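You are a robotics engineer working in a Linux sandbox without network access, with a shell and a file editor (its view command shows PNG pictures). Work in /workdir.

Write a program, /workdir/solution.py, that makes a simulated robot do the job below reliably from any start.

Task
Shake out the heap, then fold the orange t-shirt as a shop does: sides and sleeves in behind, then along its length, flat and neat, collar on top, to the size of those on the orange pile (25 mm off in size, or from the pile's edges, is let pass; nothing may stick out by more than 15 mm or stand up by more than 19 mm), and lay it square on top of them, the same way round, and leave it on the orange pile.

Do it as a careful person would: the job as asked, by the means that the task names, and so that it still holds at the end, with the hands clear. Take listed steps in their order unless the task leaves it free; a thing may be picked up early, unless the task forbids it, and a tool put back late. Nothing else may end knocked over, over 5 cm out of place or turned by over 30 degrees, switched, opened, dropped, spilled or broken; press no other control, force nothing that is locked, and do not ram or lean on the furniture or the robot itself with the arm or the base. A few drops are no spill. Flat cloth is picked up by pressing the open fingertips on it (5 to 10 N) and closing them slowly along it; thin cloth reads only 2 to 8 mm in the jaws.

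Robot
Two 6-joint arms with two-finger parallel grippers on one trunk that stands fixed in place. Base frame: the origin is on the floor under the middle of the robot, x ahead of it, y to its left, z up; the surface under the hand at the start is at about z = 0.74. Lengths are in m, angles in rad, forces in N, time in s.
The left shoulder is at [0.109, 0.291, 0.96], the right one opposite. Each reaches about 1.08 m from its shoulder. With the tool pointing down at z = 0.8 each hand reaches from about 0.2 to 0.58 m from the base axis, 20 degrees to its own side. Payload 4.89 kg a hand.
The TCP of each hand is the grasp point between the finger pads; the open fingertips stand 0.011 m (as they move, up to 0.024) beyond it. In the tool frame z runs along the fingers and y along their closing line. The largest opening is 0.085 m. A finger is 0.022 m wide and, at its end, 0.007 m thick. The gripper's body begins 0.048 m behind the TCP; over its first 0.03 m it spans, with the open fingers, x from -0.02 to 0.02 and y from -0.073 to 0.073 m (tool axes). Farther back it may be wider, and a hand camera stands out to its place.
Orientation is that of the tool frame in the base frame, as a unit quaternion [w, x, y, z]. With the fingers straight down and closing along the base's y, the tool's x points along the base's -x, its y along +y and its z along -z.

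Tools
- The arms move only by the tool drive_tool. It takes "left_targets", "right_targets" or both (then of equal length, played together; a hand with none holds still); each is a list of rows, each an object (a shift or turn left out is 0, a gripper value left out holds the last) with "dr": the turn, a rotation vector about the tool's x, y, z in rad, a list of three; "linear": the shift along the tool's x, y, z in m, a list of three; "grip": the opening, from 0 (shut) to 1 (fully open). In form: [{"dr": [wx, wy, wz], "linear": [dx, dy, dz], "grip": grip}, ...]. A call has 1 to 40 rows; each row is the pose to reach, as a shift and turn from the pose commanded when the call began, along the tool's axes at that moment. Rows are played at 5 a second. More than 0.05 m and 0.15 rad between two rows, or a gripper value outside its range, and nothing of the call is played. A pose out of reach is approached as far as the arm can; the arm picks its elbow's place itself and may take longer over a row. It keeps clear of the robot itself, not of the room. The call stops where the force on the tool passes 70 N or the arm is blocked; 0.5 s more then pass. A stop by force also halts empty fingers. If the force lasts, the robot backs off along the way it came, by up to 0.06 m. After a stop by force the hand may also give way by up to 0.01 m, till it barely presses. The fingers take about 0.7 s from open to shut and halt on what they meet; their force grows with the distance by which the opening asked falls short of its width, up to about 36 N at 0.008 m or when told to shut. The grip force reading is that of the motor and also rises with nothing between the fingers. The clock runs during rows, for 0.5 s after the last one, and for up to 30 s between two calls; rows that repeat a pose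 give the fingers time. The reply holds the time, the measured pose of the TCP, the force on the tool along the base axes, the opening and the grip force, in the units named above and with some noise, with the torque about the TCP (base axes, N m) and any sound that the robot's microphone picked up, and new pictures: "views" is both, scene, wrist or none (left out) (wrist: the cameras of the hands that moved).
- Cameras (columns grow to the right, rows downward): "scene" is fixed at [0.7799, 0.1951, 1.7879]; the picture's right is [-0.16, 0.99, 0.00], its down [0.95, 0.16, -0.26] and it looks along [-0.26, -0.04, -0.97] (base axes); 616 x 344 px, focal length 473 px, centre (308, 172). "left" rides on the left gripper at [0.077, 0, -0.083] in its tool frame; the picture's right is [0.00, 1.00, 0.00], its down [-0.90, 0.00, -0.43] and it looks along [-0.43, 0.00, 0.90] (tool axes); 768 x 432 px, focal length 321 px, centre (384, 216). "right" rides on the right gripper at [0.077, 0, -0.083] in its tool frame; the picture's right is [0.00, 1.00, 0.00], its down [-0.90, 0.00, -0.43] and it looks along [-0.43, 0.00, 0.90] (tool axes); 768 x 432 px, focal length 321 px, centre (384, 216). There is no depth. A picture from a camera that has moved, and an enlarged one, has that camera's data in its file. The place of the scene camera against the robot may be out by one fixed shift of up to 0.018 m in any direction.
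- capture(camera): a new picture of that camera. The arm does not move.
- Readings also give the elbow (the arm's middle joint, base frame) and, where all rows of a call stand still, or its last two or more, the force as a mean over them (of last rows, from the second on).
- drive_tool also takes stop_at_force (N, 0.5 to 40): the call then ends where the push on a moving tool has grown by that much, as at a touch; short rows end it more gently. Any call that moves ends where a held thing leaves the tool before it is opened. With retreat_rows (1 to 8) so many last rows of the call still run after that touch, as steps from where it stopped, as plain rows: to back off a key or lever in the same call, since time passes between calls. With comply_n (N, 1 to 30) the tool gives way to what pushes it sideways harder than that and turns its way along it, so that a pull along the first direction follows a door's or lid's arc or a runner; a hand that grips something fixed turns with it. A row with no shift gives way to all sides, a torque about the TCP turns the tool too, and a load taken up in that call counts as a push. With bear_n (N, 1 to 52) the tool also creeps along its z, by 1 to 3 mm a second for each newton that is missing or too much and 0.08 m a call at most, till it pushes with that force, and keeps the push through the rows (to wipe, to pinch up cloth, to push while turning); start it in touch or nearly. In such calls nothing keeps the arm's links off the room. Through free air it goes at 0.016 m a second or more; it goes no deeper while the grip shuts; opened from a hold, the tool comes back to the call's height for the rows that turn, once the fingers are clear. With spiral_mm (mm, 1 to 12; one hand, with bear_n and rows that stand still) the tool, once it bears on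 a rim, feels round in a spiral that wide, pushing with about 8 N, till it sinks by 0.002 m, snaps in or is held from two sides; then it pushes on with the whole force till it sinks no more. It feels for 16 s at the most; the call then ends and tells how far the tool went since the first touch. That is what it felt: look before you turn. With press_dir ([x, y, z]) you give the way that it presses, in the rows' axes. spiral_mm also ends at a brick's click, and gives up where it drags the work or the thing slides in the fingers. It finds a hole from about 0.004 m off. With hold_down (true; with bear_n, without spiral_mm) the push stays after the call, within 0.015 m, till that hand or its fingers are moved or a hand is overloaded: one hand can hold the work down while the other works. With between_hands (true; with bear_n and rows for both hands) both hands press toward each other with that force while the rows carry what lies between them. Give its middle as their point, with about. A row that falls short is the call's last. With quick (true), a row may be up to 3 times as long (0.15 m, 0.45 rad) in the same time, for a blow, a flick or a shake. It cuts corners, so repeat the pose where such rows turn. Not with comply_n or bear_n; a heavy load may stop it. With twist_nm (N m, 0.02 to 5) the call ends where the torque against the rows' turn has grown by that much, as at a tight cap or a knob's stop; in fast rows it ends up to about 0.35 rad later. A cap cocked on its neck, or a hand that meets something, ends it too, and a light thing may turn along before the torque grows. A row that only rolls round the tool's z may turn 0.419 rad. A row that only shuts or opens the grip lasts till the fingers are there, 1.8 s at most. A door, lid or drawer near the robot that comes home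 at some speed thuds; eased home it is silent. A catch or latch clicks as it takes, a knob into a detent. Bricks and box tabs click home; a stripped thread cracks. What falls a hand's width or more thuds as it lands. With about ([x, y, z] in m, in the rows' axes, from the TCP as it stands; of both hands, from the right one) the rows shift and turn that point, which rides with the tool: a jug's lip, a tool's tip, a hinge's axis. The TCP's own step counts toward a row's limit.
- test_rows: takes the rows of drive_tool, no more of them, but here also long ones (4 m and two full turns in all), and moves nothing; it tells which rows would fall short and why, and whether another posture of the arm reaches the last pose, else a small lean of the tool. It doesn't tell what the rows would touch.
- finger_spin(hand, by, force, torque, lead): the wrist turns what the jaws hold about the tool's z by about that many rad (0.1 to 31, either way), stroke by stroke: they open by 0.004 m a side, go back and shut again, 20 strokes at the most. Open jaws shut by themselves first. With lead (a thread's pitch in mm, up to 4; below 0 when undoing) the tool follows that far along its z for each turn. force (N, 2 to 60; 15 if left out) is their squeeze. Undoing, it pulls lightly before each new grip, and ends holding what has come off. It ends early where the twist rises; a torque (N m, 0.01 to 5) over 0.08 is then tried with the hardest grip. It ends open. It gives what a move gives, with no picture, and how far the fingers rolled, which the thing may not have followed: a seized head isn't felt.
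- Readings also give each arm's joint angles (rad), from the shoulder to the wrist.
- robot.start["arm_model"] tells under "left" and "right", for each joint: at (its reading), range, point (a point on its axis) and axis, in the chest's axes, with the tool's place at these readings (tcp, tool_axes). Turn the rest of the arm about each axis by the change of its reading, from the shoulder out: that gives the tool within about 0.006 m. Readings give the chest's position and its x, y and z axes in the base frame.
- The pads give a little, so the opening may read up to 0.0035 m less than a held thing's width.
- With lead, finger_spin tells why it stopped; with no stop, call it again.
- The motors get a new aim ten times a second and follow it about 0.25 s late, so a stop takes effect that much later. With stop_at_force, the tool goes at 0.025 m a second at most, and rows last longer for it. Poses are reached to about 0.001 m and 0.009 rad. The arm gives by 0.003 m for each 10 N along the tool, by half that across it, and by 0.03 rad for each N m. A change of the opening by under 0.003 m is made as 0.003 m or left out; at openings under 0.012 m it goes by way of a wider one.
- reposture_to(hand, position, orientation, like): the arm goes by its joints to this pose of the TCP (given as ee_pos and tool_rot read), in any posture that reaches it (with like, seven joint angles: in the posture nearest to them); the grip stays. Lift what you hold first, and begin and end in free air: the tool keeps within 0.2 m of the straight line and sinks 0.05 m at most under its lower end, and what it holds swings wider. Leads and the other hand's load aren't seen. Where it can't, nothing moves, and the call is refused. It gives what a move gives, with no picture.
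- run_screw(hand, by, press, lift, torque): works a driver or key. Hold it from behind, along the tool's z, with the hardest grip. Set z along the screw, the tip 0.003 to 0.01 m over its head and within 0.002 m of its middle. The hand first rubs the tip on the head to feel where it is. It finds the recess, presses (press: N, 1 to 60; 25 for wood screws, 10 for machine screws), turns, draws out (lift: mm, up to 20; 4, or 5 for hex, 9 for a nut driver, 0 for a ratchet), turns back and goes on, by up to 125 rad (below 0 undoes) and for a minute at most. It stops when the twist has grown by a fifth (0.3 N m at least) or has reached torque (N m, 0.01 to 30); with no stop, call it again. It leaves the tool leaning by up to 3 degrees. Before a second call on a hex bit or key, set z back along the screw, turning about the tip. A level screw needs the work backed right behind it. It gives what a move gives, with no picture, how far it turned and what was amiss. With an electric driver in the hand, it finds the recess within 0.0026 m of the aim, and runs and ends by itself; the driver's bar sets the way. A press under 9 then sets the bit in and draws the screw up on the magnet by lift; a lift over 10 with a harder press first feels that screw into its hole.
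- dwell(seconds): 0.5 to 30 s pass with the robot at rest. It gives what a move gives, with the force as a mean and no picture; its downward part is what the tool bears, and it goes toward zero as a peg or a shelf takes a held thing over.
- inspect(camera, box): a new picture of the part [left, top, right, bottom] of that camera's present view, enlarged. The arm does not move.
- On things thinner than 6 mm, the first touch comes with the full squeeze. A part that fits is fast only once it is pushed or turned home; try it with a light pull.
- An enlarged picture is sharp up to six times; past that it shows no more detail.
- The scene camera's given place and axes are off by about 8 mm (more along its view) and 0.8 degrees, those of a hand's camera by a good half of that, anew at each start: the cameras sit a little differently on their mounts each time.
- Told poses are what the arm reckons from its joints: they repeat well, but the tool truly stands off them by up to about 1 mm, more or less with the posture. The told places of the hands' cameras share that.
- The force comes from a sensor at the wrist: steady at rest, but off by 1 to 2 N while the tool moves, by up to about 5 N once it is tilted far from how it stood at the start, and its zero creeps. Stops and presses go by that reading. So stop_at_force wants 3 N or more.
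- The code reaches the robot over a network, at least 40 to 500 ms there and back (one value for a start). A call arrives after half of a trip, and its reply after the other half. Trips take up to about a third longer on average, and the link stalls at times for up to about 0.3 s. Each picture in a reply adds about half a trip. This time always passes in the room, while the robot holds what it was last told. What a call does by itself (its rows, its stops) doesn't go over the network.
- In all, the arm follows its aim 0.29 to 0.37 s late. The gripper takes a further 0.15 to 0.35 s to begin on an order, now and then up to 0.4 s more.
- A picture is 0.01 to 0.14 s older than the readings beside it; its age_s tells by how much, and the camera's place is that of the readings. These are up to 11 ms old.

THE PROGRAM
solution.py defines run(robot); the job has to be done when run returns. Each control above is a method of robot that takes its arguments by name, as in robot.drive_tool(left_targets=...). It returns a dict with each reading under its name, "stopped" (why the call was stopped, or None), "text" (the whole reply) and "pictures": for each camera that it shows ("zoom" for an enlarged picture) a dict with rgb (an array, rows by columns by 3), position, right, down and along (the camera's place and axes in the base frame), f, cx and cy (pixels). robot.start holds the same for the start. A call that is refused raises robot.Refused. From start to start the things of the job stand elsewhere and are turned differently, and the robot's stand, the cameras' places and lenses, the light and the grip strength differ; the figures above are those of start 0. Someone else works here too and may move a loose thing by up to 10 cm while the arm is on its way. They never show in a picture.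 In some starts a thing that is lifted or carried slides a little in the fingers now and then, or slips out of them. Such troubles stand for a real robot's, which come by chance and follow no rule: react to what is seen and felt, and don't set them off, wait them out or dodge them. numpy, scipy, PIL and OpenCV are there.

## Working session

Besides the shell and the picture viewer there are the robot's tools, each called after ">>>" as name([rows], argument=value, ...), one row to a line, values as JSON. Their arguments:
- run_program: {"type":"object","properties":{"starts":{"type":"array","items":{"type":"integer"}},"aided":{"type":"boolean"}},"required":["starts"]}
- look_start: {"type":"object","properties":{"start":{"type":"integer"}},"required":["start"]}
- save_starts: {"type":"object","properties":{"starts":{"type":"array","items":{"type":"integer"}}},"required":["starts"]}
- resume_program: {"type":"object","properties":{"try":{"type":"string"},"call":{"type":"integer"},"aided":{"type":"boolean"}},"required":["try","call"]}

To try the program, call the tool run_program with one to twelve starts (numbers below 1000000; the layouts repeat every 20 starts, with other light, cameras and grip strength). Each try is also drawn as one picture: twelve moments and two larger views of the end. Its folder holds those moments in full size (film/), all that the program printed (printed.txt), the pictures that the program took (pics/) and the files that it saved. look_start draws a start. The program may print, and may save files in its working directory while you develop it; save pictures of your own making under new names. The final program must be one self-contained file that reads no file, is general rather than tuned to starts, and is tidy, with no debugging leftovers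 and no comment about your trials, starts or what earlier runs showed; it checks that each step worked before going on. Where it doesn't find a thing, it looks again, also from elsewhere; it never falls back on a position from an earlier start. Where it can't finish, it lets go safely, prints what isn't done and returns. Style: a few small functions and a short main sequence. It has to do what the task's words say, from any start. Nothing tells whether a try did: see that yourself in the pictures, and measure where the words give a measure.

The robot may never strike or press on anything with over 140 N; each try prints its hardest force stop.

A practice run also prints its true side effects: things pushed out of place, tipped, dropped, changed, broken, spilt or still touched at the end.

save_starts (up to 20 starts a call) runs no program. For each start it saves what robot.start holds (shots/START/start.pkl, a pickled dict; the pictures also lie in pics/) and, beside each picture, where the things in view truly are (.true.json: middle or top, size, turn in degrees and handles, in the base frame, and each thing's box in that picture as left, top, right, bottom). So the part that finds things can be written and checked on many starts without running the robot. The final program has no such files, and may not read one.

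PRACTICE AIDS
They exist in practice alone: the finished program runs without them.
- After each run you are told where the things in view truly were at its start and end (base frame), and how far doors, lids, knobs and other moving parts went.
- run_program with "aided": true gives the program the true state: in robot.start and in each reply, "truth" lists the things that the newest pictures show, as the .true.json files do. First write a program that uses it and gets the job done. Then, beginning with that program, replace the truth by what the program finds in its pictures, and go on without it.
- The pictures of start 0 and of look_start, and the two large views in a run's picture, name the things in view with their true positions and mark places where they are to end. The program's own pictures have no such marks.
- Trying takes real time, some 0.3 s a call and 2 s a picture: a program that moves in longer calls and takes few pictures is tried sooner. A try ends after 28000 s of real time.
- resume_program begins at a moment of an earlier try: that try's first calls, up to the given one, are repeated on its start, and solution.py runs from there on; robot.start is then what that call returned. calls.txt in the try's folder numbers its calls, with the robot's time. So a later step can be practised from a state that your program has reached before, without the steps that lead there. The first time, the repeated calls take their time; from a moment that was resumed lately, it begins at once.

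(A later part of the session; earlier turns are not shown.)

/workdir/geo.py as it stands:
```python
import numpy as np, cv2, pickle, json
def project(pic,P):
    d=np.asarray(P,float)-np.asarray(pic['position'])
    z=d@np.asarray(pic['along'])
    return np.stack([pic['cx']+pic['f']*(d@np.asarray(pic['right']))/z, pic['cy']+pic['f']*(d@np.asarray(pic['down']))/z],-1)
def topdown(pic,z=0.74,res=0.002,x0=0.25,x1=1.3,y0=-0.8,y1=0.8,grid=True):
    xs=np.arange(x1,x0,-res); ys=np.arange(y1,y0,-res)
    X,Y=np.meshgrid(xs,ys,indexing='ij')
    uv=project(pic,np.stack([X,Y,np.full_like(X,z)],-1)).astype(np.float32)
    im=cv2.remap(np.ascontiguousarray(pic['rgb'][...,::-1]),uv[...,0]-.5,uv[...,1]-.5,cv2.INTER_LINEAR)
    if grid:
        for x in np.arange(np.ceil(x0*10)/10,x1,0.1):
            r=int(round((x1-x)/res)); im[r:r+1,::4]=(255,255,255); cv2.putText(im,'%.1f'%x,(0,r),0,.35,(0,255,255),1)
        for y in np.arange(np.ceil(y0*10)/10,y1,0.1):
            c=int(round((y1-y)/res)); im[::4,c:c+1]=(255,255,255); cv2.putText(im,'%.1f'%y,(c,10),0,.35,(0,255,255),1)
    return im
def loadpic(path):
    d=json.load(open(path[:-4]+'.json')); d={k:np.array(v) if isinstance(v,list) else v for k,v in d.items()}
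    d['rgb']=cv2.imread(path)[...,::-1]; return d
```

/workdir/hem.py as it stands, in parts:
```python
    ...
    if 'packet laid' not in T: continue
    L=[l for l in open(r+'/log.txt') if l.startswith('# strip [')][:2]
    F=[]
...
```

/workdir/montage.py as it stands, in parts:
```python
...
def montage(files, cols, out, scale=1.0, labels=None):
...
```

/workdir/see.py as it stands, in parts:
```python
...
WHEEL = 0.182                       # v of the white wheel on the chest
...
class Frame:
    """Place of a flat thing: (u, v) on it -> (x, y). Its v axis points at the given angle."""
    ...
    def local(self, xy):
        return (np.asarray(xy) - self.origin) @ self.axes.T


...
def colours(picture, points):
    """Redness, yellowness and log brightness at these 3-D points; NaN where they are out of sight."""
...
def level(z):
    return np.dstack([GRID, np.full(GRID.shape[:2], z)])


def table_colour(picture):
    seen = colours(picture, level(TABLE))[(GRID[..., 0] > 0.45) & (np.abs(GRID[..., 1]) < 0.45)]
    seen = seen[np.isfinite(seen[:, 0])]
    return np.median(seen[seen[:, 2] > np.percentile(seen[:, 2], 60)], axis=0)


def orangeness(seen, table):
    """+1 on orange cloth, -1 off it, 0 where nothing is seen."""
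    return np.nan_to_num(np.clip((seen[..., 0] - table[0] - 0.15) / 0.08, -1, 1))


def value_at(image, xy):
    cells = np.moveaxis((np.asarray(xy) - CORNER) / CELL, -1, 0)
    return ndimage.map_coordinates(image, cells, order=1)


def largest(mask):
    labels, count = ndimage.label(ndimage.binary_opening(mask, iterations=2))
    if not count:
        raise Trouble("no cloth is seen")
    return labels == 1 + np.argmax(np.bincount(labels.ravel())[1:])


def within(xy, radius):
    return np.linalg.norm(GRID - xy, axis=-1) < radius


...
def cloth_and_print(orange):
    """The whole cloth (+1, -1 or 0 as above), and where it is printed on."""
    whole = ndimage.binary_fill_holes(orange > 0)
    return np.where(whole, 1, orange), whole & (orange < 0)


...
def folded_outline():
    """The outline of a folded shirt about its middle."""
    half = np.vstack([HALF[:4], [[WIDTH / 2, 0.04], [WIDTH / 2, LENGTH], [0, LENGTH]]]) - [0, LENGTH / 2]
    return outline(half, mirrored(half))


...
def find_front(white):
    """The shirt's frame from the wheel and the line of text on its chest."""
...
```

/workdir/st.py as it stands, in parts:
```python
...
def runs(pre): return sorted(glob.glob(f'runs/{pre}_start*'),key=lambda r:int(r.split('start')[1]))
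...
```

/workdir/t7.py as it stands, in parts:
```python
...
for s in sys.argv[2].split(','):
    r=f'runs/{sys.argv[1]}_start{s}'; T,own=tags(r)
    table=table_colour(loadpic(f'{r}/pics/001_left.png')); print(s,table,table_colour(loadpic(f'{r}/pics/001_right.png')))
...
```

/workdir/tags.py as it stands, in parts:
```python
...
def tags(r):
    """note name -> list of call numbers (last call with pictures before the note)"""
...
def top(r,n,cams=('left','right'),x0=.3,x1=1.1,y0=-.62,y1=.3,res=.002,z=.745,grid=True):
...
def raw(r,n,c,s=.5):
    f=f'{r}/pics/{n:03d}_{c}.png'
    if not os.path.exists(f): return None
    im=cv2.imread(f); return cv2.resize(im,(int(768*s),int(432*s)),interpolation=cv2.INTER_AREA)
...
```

View /workdir/v/a.png

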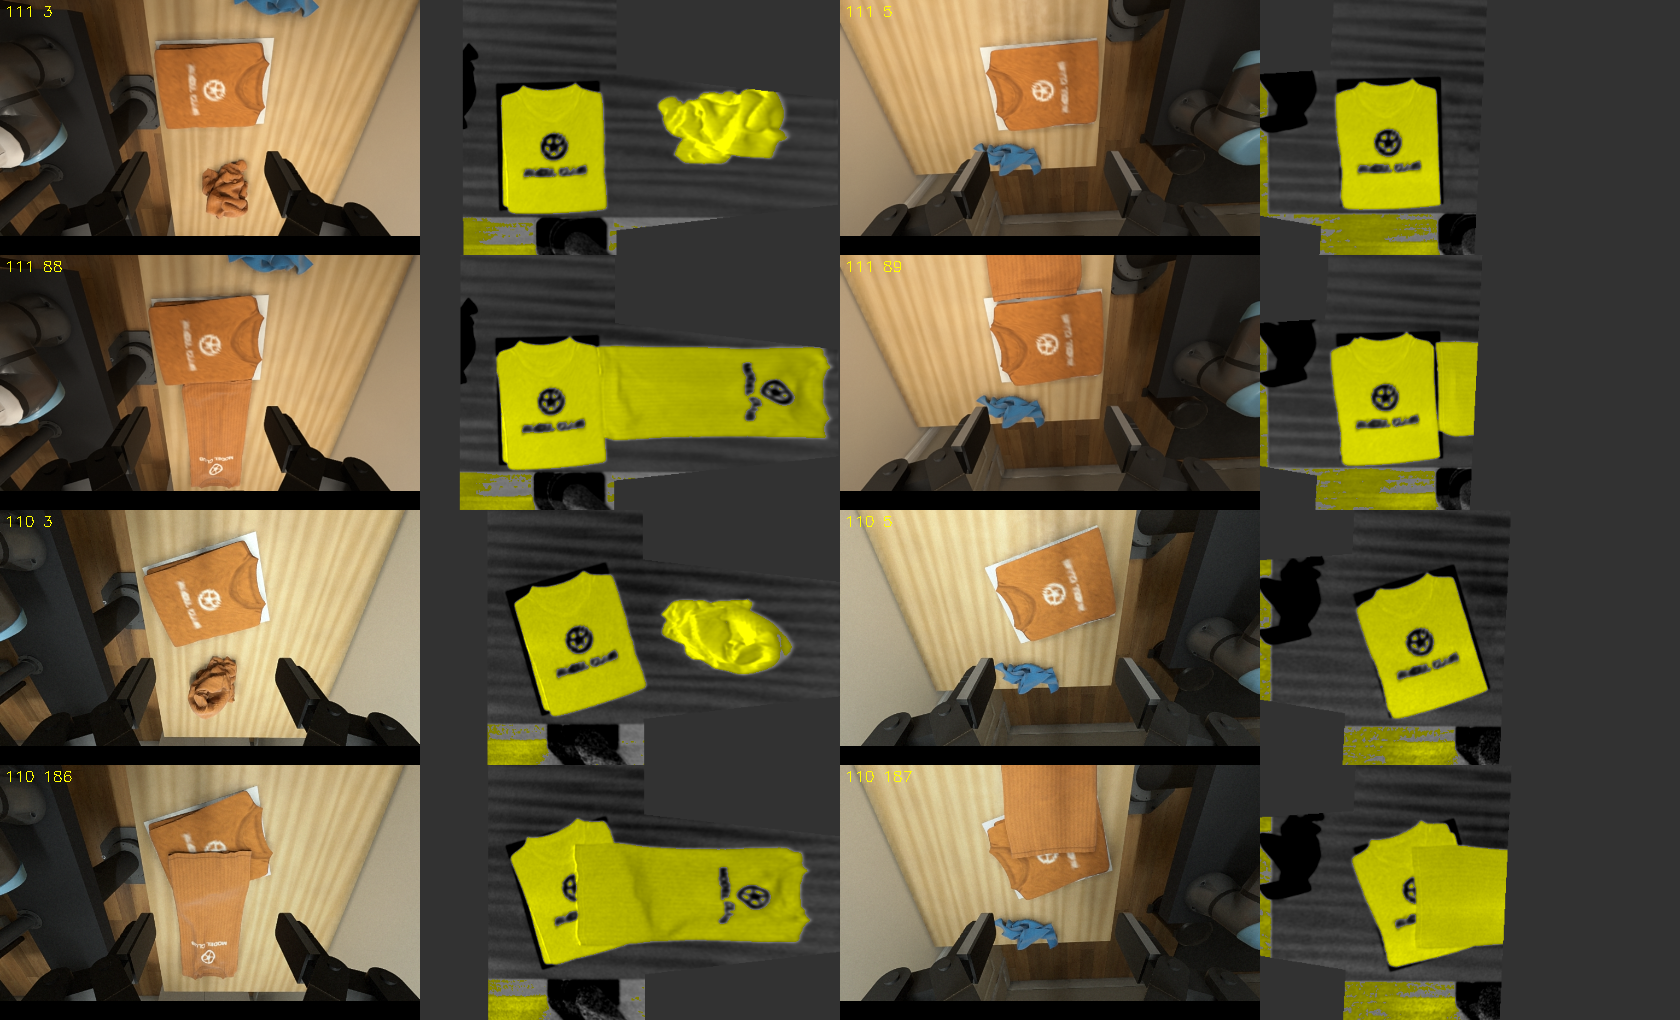

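```bash
cd /workdir && python - <<'E'
import json
for s in (0,9,11,17):
    for t in json.load(open(f'shots/{s}/pics/000_scene.true.json'))['things']:
        if 'blue' not in t['name'] and 'polish' not in t['name']: print(s,{k:v for k,v in t.items() if k not in('box','own_corners','corners')})
E
cat > t8.py <<'E'
import sys
from tags import *
import see as P
from see import *
acc=[];E=[]
vv,uu=np.mgrid[-.24:.24:.001,.2:-.2:-.001]
for r in runs('014'):
    s=r.split('start')[1]; T,own=tags(r)
    th=json.load(open(f'shots/{int(s)%20}/pics/000_scene.true.json'))['things']
    tp=max((t for t in th if t['name'].startswith('folded')),key=lambda t:t['centre'][2])
    B=Frame(tp['centre'][:2],np.radians(tp['yaw']+270))
    table=table_colour(loadpic(f'{r}/pics/001_left.png')); e=[]
    for n in T['looked'][2:4]:
        p=loadpic(f'{r}/pics/{n:03d}_left.png')
        cloth,white=cloth_and_print(orangeness(colours(p,level(.78)),table))
        m=value_at(cloth,B(np.dstack([uu,vv])))>0; m=largest(m); acc.append(m)
        w=value_at(1.*white,B(np.dstack([uu,vv])))>.5; f=find_front(white&within(B.origin,.2))
        e.append([uu[m].min(),uu[m].max(),vv[m].min(),vv[m].max(),*B.local(f([0,WHEEL])),np.degrees(np.arcsin(f.axes[1]@B.axes[0]))/1000])
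    E.append(np.mean(e,0)); print(s,np.round(1000*np.array(e)).astype(int).tolist())
print(np.round(1000*np.mean(E,0),1),np.round(1000*np.std(E,0),1))
im=cv2.cvtColor(np.uint8(255*np.mean(acc,0)),cv2.COLOR_GRAY2BGR)
for q in folded_outline()[0]: cv2.circle(im,(int(200-1000*q[0]),int(240+1000*q[1])),2,(0,0,255),-1)
cv2.imwrite('v/a.png',im)
E
python t8.py
```

```text
0 {'name': 'orange pile', 'top': [0.593, 0.326, 0.79], 'size': [0.32, 0.4], 'yaw': -97.0}
0 {'name': 'orange t-shirt', 'centre': [0.6, -0.112, 0.794], 'top_z': 0.906, 'lies_open': 0.1, 'neck': [0.63, -0.121, 0.827]}
0 {'name': 'folded orange t-shirt', 'centre': [0.586, 0.323, 0.775], 'size': [0.286, 0.372, 0.02], 'yaw': -96.0, 'tilt': 0, 'foot_top_z': [0.766, 0.785]}
0 {'name': 'folded orange t-shirt', 'centre': [0.602, 0.32, 0.755], 'size': [0.286, 0.372, 0.02], 'yaw': -98.0, 'tilt': 0, 'foot_top_z': [0.742, 0.768]}
0 {'name': 'shirt board', 'centre': [0.593, 0.326, 0.743], 'size': [0.3, 0.37, 0.006], 'yaw': -97.0, 'tilt': 0, 'foot_top_z': [0.74, 0.746]}
9 {'name': 'orange pile', 'top': [0.593, 0.215, 0.79], 'size': [0.32, 0.4], 'yaw': -72.0}
9 {'name': 'orange t-shirt', 'centre': [0.6, -0.087, 0.784], 'top_z': 0.884, 'lies_open': 0.12, 'neck': [0.709, -0.119, 0.744]}
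9 {'name': 'folded orange t-shirt', 'centre': [0.588, 0.209, 0.775], 'size': [0.286, 0.372, 0.02], 'yaw': -71.0, 'tilt': 0, 'foot_top_z': [0.766, 0.785]}
9 {'name': 'folded orange t-shirt', 'centre': [0.599, 0.215, 0.755], 'size': [0.286, 0.372, 0.02], 'yaw': -74.0, 'tilt': 0, 'foot_top_z': [0.742, 0.768]}
9 {'name': 'shirt board', 'centre': [0.593, 0.215, 0.743], 'size': [0.3, 0.37, 0.006], 'yaw': -72.0, 'tilt': 0, 'foot_top_z': [0.74, 0.746]}
11 {'name': 'orange pile', 'top': [0.558, 0.331, 0.79], 'size': [0.32, 0.4], 'yaw': -89.0}
11 {'name': 'orange t-shirt', 'centre': [0.616, -0.133, 0.784], 'top_z': 0.884, 'lies_open': 0.12, 'neck': [0.507, -0.101, 0.744]}
11 {'name': 'folded orange t-shirt', 'centre': [0.551, 0.327, 0.775], 'size': [0.286, 0.372, 0.02], 'yaw': -87.0, 'tilt': 0, 'foot_top_z': [0.766, 0.785]}
11 {'name': 'folded orange t-shirt', 'centre': [0.567, 0.334, 0.755], 'size': [0.286, 0.372, 0.02], 'yaw': -90.0, 'tilt': 0, 'foot_top_z': [0.742, 0.768]}
11 {'name': 'shirt board', 'centre': [0.558, 0.331, 0.743], 'size': [0.3, 0.37, 0.006], 'yaw': -89.0, 'tilt': 0, 'foot_top_z': [0.74, 0.746]}
17 {'name': 'orange pile', 'top': [0.567, 0.266, 0.79], 'size': [0.32, 0.4], 'yaw': -90.0}
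17 {'name': 'orange t-shirt', 'centre': [0.616, -0.133, 0.784], 'top_z': 0.884, 'lies_open': 0.12, 'neck': [0.507, -0.101, 0.744]}
17 {'name': 'folded orange t-shirt', 'centre': [0.561, 0.262, 0.775], 'size': [0.286, 0.372, 0.02], 'yaw': -89.0, 'tilt': 0, 'foot_top_z': [0.766, 0.785]}
17 {'name': 'folded orange t-shirt', 'centre': [0.578, 0.267, 0.755], 'size': [0.286, 0.372, 0.02], 'yaw': -92.0, 'tilt': 0, 'foot_top_z': [0.742, 0.768]}
17 {'name': 'shirt board', 'centre': [0.567, 0.266, 0.743], 'size': [0.3, 0.37, 0.006], 'yaw': -90.0, 'tilt': 0, 'foot_top_z': [0.74, 0.746]}
102 [[-147, 145, -182, 176, -5, -6, 1], [-133, 148, -171, 185, 8, 1, 0]]
103 [[-140, 150, -165, 193, 1, 9, 0], [-139, 142, -182, 174, 2, -11, 0]]
105 [[-138, 147, -180, 172, 1, -9, 0], [-139, 137, -168, 183, -1, 1, 0]]
106 [[-145, 143, -178, 175, -5, -7, 0], [-137, 142, -171, 184, 3, 1, 0]]
108 [[-139, 153, -175, 186, 3, 0, 0], [-143, 140, -180, 179, -1, -7, 0]]
109 [[-152, 140, -189, 174, -9, -11, 0], [-137, 147, -170, 190, 4, 4, 0]]
110 [[-134, 150, -178, 175, 3, -5, 0], [-134, 141, -166, 183, 4, 2, 0]]
111 [[-141, 138, -162, 182, -6, 3, 0], [-125, 146, -173, 170, 10, -8, 0]]
112 [[-137, 144, -168, 181, 0, 0, -1], [-133, 143, -175, 176, 4, -5, -1]]
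113 [[-143, 145, -175, 180, -3, -4, 0], [-138, 140, -173, 183, 1, 0, 0]]
115 [[-146, 135, -178, 171, -10, -10, -1], [-134, 139, -168, 183, 2, 2, -1]]
118 [[-138, 155, -180, 178, 4, -7, 0], [-142, 140, -174, 187, 0, 1, 0]]
[-1.389e+02  1.438e+02 -1.742e+02  1.800e+02  4.000e-01 -2.800e+00
 -1.000e-01] [3.2 2.8 3.  2.3 2.  0.9 0.4]
```

View /workdir/v/a.png

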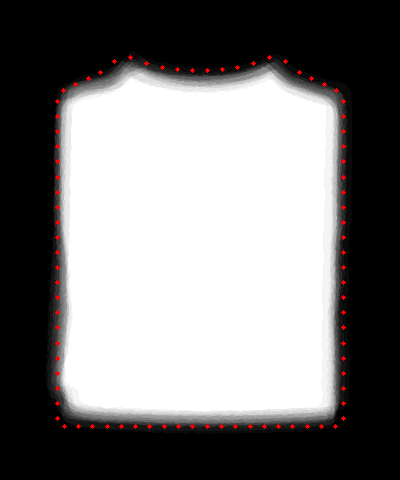

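```bash
cd /workdir && cat > passes.py <<'E'
import sys,re,ast
import numpy as np
from st import runs
for r in runs(sys.argv[1]):
    out=[]; own=None; pos=None; pend=None
    for l in open(r+'/log.txt'):
        if l.startswith('['):
            m=re.findall(r'([lr]) (\[[^\]]*\]) F',l); pos={h:np.array(ast.literal_eval(p)) for h,p in m}
        elif l.startswith('      own'):
            own=np.array(ast.literal_eval(l[10:l.index('neck')].strip())+[ast.literal_eval(l[l.index('neck')+4:l.index('top')].strip())])
        elif l.startswith('# hang '):
            p=l.split(); h=p[2][0]; d=np.linalg.norm(own-pos[h],axis=1); dz=pos[h][2]-own[:,2]
            out.append(f'\n   {h} len {p[4]:5} drop H1,H2,S1,S2,N '+' '.join('%3d'%(1000*x) for x in dz))
        elif l.startswith('# diag'): out.append('  => '+' '.join(l.split()[2:6]))
        elif l.startswith('# TROUBLE'): out.append('  !!')
    print(r[5:],''.join(out))
E
python passes.py 014; python tags.py 014 103,106,108,109,112,113,118 6 diag:*:top:0.0032
```

```text
014_start102 
   r len 0.592 drop H1,H2,S1,S2,N 559 592 331 258  26
   l len 0.709 drop H1,H2,S1,S2,N 389  24 486 707 631
   r len 0.712 drop H1,H2,S1,S2,N 502 712 595  32 254  => 0.907 129.852 True 0
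   r len 0.745 drop H1,H2,S1,S2,N 784 548 -27 693 347  => 0.981 133.806 True 839
014_start103 
   r len 0.508 drop H1,H2,S1,S2,N 484 509 322 226  36
   l len 0.661 drop H1,H2,S1,S2,N  23 320 664 507 617
   r len 0.616 drop H1,H2,S1,S2,N 623 567 223 345  -2
   l len 0.745 drop H1,H2,S1,S2,N  30 429 769 536 682  => 0.444 120.595 False 0
   r len 0.745 drop H1,H2,S1,S2,N 425 -16 534 760 659  => 0.409 104.607 False 0
   r len 0.745 drop H1,H2,S1,S2,N 771 539 -10 680 333  => 1.0 137.706 True 904  !!
014_start105 
   r len 0.49  drop H1,H2,S1,S2,N 367 489 371 163  88
   l len 0.714 drop H1,H2,S1,S2,N 393  24 502 720 633  => 1.0 133.864 True 0
   r len 0.745 drop H1,H2,S1,S2,N 769 535 -34 682 337  => 0.926 135.721 True 855
014_start106 
   r len 0.493 drop H1,H2,S1,S2,N 403 499 371 195  68
   l len 0.661 drop H1,H2,S1,S2,N 284  26 500 645 623
   r len 0.67  drop H1,H2,S1,S2,N 554 700 491  96 135
   l len 0.64  drop H1,H2,S1,S2,N 288  16 488 637 595
   r len 0.709 drop H1,H2,S1,S2,N 512 708 556  26 229
   l len 0.732 drop H1,H2,S1,S2,N 384  20 510 718 646  => 0.759 123.952 True 0
   r len 0.745 drop H1,H2,S1,S2,N 776 540 -23 682 343  => 0.852 135.208 True 868
014_start108 
   r len 0.526 drop H1,H2,S1,S2,N 507 520 336 256  40
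   l len 0.632 drop H1,H2,S1,S2,N  43  24 520 526 625
   r len 0.7   drop H1,H2,S1,S2,N 656 656 282 318   7
   l len 0.685 drop H1,H2,S1,S2,N  81 113 553 538 684
   r len 0.682 drop H1,H2,S1,S2,N 597 552 215 333 -12
   l len 0.694 drop H1,H2,S1,S2,N  71 219 595 532 679  !!
   r len 0.727 drop H1,H2,S1,S2,N 609 583 226 405  44  => 0.434 118.584 False 0
   r len 0.718 drop H1,H2,S1,S2,N 364  70 571 724 665  => 0.404 141.6 False 0
   r len 0.745 drop H1,H2,S1,S2,N 796 564  -6 707 361  => 0.63 149.424 False 0
   r len 0.652 drop H1,H2,S1,S2,N 217 161 618 659 538
014_start109 
   r len 0.394 drop H1,H2,S1,S2,N 302 265 374 402 336
   r len 0.745 drop H1,H2,S1,S2,N 537 774 669 -23 329  => 0.944 133.798 True 0
   r len 0.745 drop H1,H2,S1,S2,N 773 549 -30 687 328  => 0.918 132.717 True 884  !!
   r len 0.565 drop H1,H2,S1,S2,N 497 554 347  74 153
   l len 0.721 drop H1,H2,S1,S2,N 413  17 509 734 650  => 0.614 117.255 False 0
014_start110 
   r len 0.622 drop H1,H2,S1,S2,N 563 613 288 212  22
   l len 0.718 drop H1,H2,S1,S2,N 389  16 476 722 627  => 0.759 128.625 True 0
   r len 0.745 drop H1,H2,S1,S2,N 784 556  -8 695 354  => 0.943 139.69 True 983  !!
   r len 0.644 drop H1,H2,S1,S2,N 651 563 182 405  79
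   l len 0.625 drop H1,H2,S1,S2,N  20 234 603 500 601
   r len 0.705 drop H1,H2,S1,S2,N 705 526  16 496 135
   l len 0.704 drop H1,H2,S1,S2,N  24 375 695 470 629
   r len 0.726 drop H1,H2,S1,S2,N 722 512  49 571 210  => 0.759 127.404 True 966
014_start111 
   r len 0.43  drop H1,H2,S1,S2,N 278 298 439 399 391
   r len 0.745 drop H1,H2,S1,S2,N 777 550 -22 633 279  => 1.0 129.711 True 875  !!  !!  !!  !!
014_start112 
   r len 0.571 drop H1,H2,S1,S2,N 542 570 351 236  32
   l len 0.697 drop H1,H2,S1,S2,N 371  26 484 695 621
   r len 0.73  drop H1,H2,S1,S2,N 561 720 524 103 164  => 0.577 123.348 False 0
   r len 0.745 drop H1,H2,S1,S2,N 794 557 -15 697 345  => 0.889 134.933 True 890
014_start113 
   r len 0.355 drop H1,H2,S1,S2,N 300 320 355 363 300
   r len 0.745 drop H1,H2,S1,S2,N 544 781 692 -13 351  => 0.926 133.688 True 0
   r len 0.745 drop H1,H2,S1,S2,N 774 546 -20 685 351  => 1.0 138.0 True 1023  !!
   r len 0.652 drop H1,H2,S1,S2,N 552 659 452 149 106
   l len 0.682 drop H1,H2,S1,S2,N 363  18 510 696 623
   r len 0.718 drop H1,H2,S1,S2,N 565 718 524 123 169  => 0.556 122.895 False 0
   r len 0.745 drop H1,H2,S1,S2,N 796 548 -15 702 363  => 0.559 133.042 False 0
014_start115 
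   r len 0.427 drop H1,H2,S1,S2,N 243 289 439 380 376
   r len 0.745 drop H1,H2,S1,S2,N 773 546 -24 672 324  => 0.981 133.135 True 939  !!
   r len 0.471 drop H1,H2,S1,S2,N 484 452 314 371 221
   l len 0.699 drop H1,H2,S1,S2,N  34 384 698 483 626
   r len 0.712 drop H1,H2,S1,S2,N 716 528  40 575 224  => 0.815 128.902 True 947
014_start118 
   r len 0.502 drop H1,H2,S1,S2,N 470 419  94 131  28
   l len 0.631 drop H1,H2,S1,S2,N 175 106 564 614 618
   r len 0.652 drop H1,H2,S1,S2,N 631 655 361 264  28
   l len 0.721 drop H1,H2,S1,S2,N 407   0 512 733 651  => 0.667 118.223 False 0
   r len 0.745 drop H1,H2,S1,S2,N 795 558 -13 699 367  => 1.0 137.442 True 909
```

View /workdir/v/a.png

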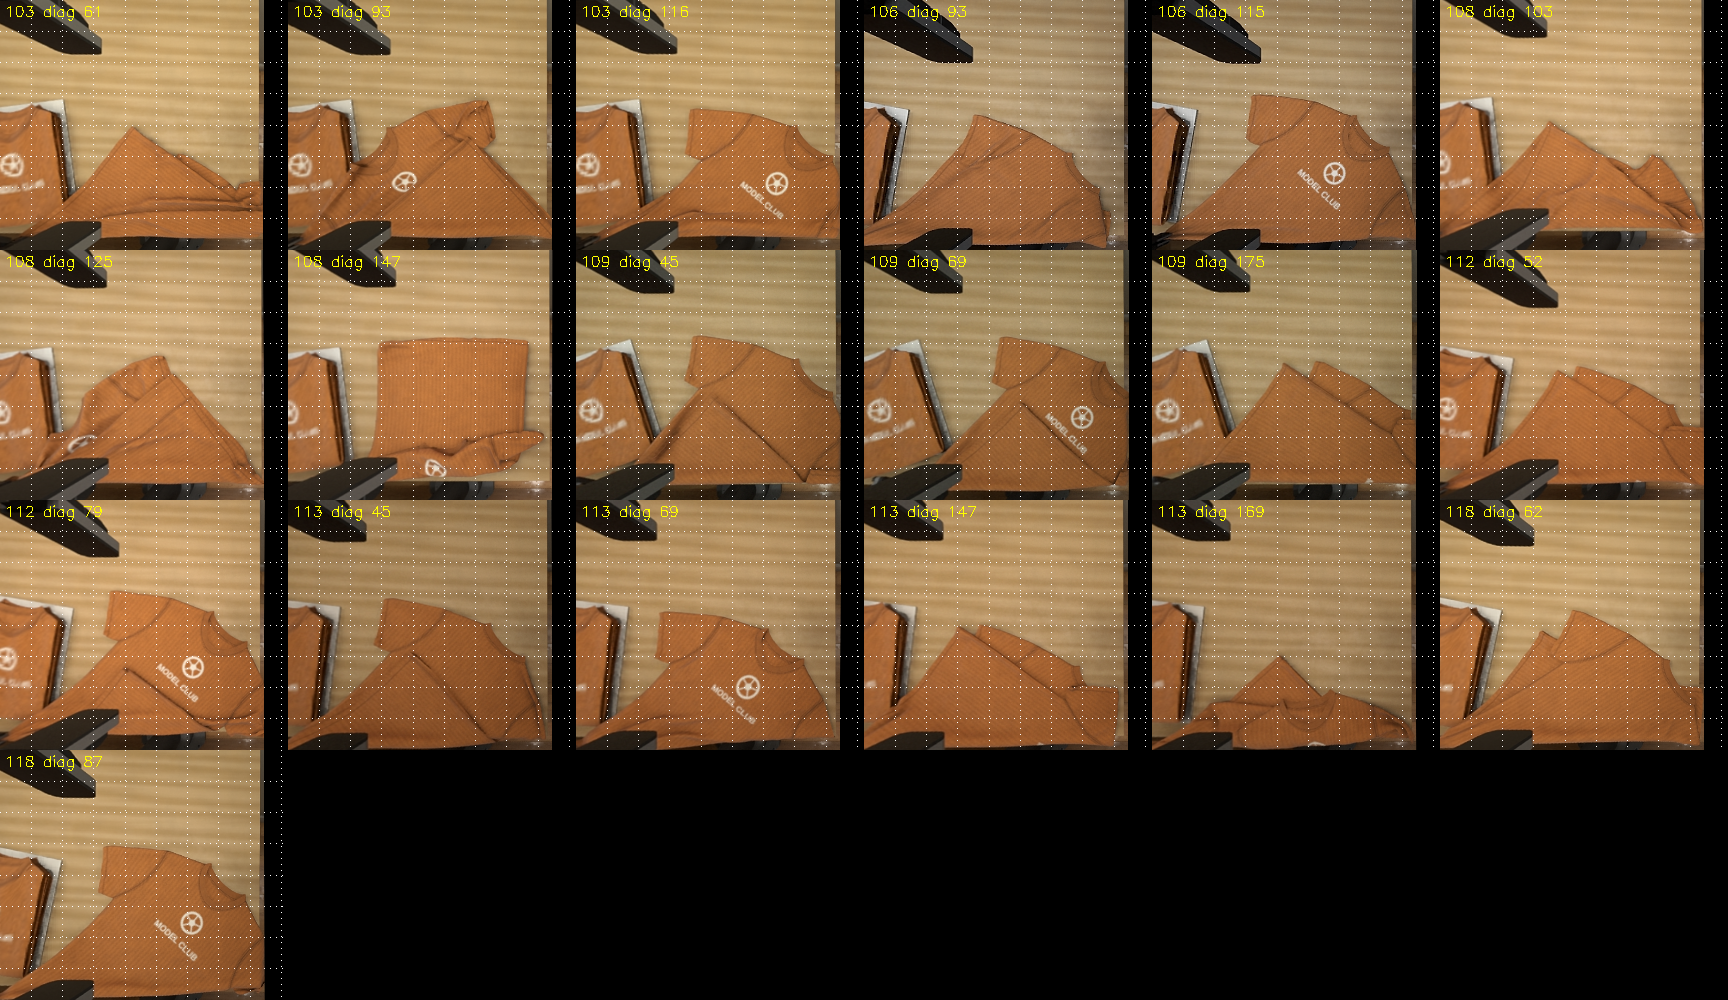

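```bash
cd /workdir && cat > tips.py <<'E'
import sys,ast
from tags import *
ims=[];lab=[]
for spec in sys.argv[2:]:
    s,i=spec.split(':'); i=int(i); r=f'runs/{sys.argv[1]}_start{s}'; T,own=tags(r)
    n=T['tip'][i]; L=[l for l in open(r+'/log.txt') if l.startswith('# tip')][i]; p=[float(x) for x in L[5:].replace('[',' ').replace(']',' ').split()]
    H=[l for l in open(r+'/log.txt') if l.startswith('# hang ')][i]; cam='left' if 'right' in H else 'right'
    res=.0015; x1,y1=.85,.15
    im=top(r,n,cams=(cam,),x0=.3,x1=x1,y0=-.42,y1=y1,res=res)
    cv2.circle(im,(int((y1-p[1])/res),int((x1-p[0])/res)),5,(0,255,0),2)
    l=own.get(n)
    if l:
        oc=np.array(ast.literal_eval(l[4:l.index('neck')].strip()))
        for nm,q in zip(('H1','H2','S1','S2'),oc):
            if q[2]<.8: cv2.putText(im,nm,(int((y1-q[1])/res),int((x1-q[0])/res)),0,.5,(255,0,0),2)
    ims+= [raw(r,T['hang'][i],cam,.5)[::-1,::-1].copy(),im]; lab+=[spec,'']
montage(ims,4,'v/a.png',labels=lab)
E
python tips.py 014 108:8 113:6 112:3 118:4 108:1 108:3
```

```text
(no output)
```

View /workdir/v/a.png

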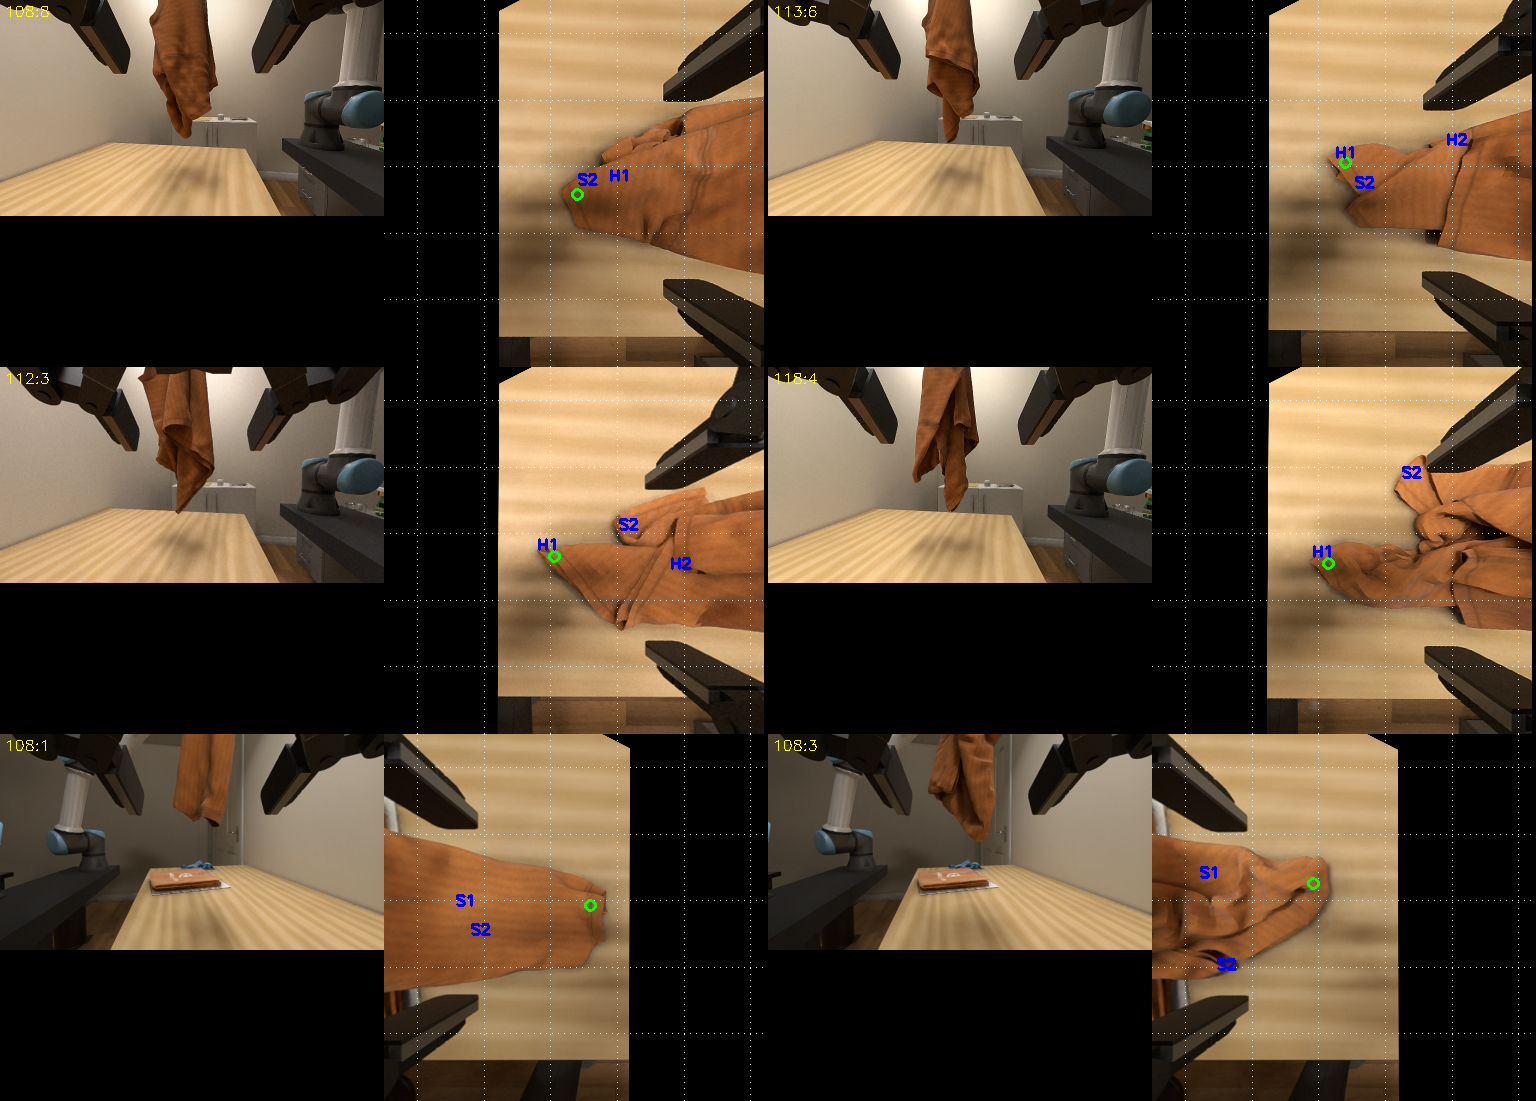

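```bash
cd /workdir && python - <<'E'
import sys,ast
from tags import *
from see import *
for r in runs('013'):
    s=r.split('start')[1]; T,own=tags(r)
    if 'final' not in T: continue
    th=json.load(open(f'shots/{int(s)%20}/pics/000_scene.true.json'))['things']
    B=Frame(th[0]['top'][:2],np.radians(th[0]['yaw']+270)); l=own[T['final'][0]]
    c=B.local(np.array(ast.literal_eval(l[l.index('corners')+7:].strip()))[:,:2]); c=c[np.argsort(c[:,1])]
    L=open(r+'/log.txt').read().split('\n')
    print(s,[x for x in L if x.startswith('# variant')][0][22:],[x[8:28] for x in L if x.startswith('# strip [')][0],np.int32(1000*c).tolist(),l.split('top')[1].split()[0])
E
grep -A14 "^# check" runs/014_start109/log.txt | grep "^\[" | cut -c1-150; grep -A9 "forced redo" runs/014_start109/log.txt | grep "^\[" | cut -c1-150
```

```text
0 {'span': 0.15, 'roll': 0.28, 'side': 0.75} [0.273 0.272 0.271]  [[-151, -142], [129, -139], [-128, 174], [117, 181]] 0.825
1 {'span': 0.18, 'roll': 0, 'side': 0.75} [0.271 0.258 0.247]  [[-159, -138], [140, -133], [-128, 180], [117, 185]] 0.821
4 {'span': 0.18, 'roll': 0, 'side': 0.85} [0.276 0.265 0.255]  [[-141, -132], [161, -120], [-129, 187], [116, 187]] 0.824
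7 {'span': 0.15, 'roll': 0.28, 'side': 0.65} [0.271 0.255 0.241]  [[-150, -140], [145, -139], [-137, 168], [114, 186]] 0.83
16 {'span': 0.18, 'roll': 0, 'side': 0.75} [0.268 0.273 0.277]  [[-160, -150], [146, -148], [127, 168], [-136, 169]] 0.824
17 {'span': 0.15, 'roll': 0, 'side': 0.75} [0.255 0.251 0.248]  [[-140, -134], [146, -130], [-133, 176], [114, 179]] 0.827
[4019 t=266.5] l [0.409, 0.349, 1.05] F[1.2, 0.5, 0.1] g60.0/0 r [0.468, -0.033, 1.049] F[1.5, -0.8, 0.2] g59.2/0   
[4021 t=267.7] l [0.408, 0.247, 0.851] F[0.5, -0.2, -0.3] g60.0/0 r [0.469, 0.068, 0.85] F[1.5, -0.7, 0.5] g59.2/0   
[4044 t=270.8] l [0.408, 0.244, 0.824] F[0.6, 0.2, -0.5] g60.3/0 r [0.467, 0.074, 0.827] F[1.6, -0.4, 0.4] g59.2/0   
[4056 t=271.8] l [0.408, 0.248, 0.85] F[0.2, 0.1, -0.7] g60.3/0 r [0.468, 0.068, 0.85] F[1.3, -0.4, 0.2] g59.2/0  PIC 
[4061 t=274.0] l [0.587, 0.307, 0.852] F[0.1, -0.1, 0.3] g60.0/0 r [0.649, 0.128, 0.85] F[1.2, -0.6, 0.5] g59.2/0   
[4092 t=277.1] l [0.588, 0.304, 0.822] F[0.1, 0.5, 0.1] g60.3/0 r [0.648, 0.134, 0.824] F[1.3, -0.5, 0.6] g59.2/0   
[4109 t=279.0] l [0.589, 0.309, 0.849] F[0.2, 0.6, 0.2] g60.0/0 r [0.648, 0.129, 0.85] F[1.3, -0.8, 0.2] g59.2/0  PIC 
[4178 t=295.0] l [0.45, 0.65, 1.249] F[0.3, 0.2, -0.2] g85.3/0 r [0.559, -0.12, 1.25] F[0.3, 0.0, -0.3] g85.3/0  PIC 
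[4181 t=297.0] l [0.451, 0.65, 1.25] F[-0.1, 0.3, -0.4] g85.3/0 r [0.59, 0.209, 0.888] F[0.6, -0.3, 0.2] g42.3/0   
[4189 t=298.1] l [0.451, 0.65, 1.25] F[0.3, 0.4, -0.8] g85.3/0 r [0.591, 0.209, 0.83] F[0.3, -0.4, 0.6] g42.3/0   
[4278 t=302.1] l [0.45, 0.65, 1.25] F[0.3, 0.1, -0.7] g85.3/0 r [0.582, 0.209, 0.816] F[2.7, 0.0, 6.9] g4.1/34   
```

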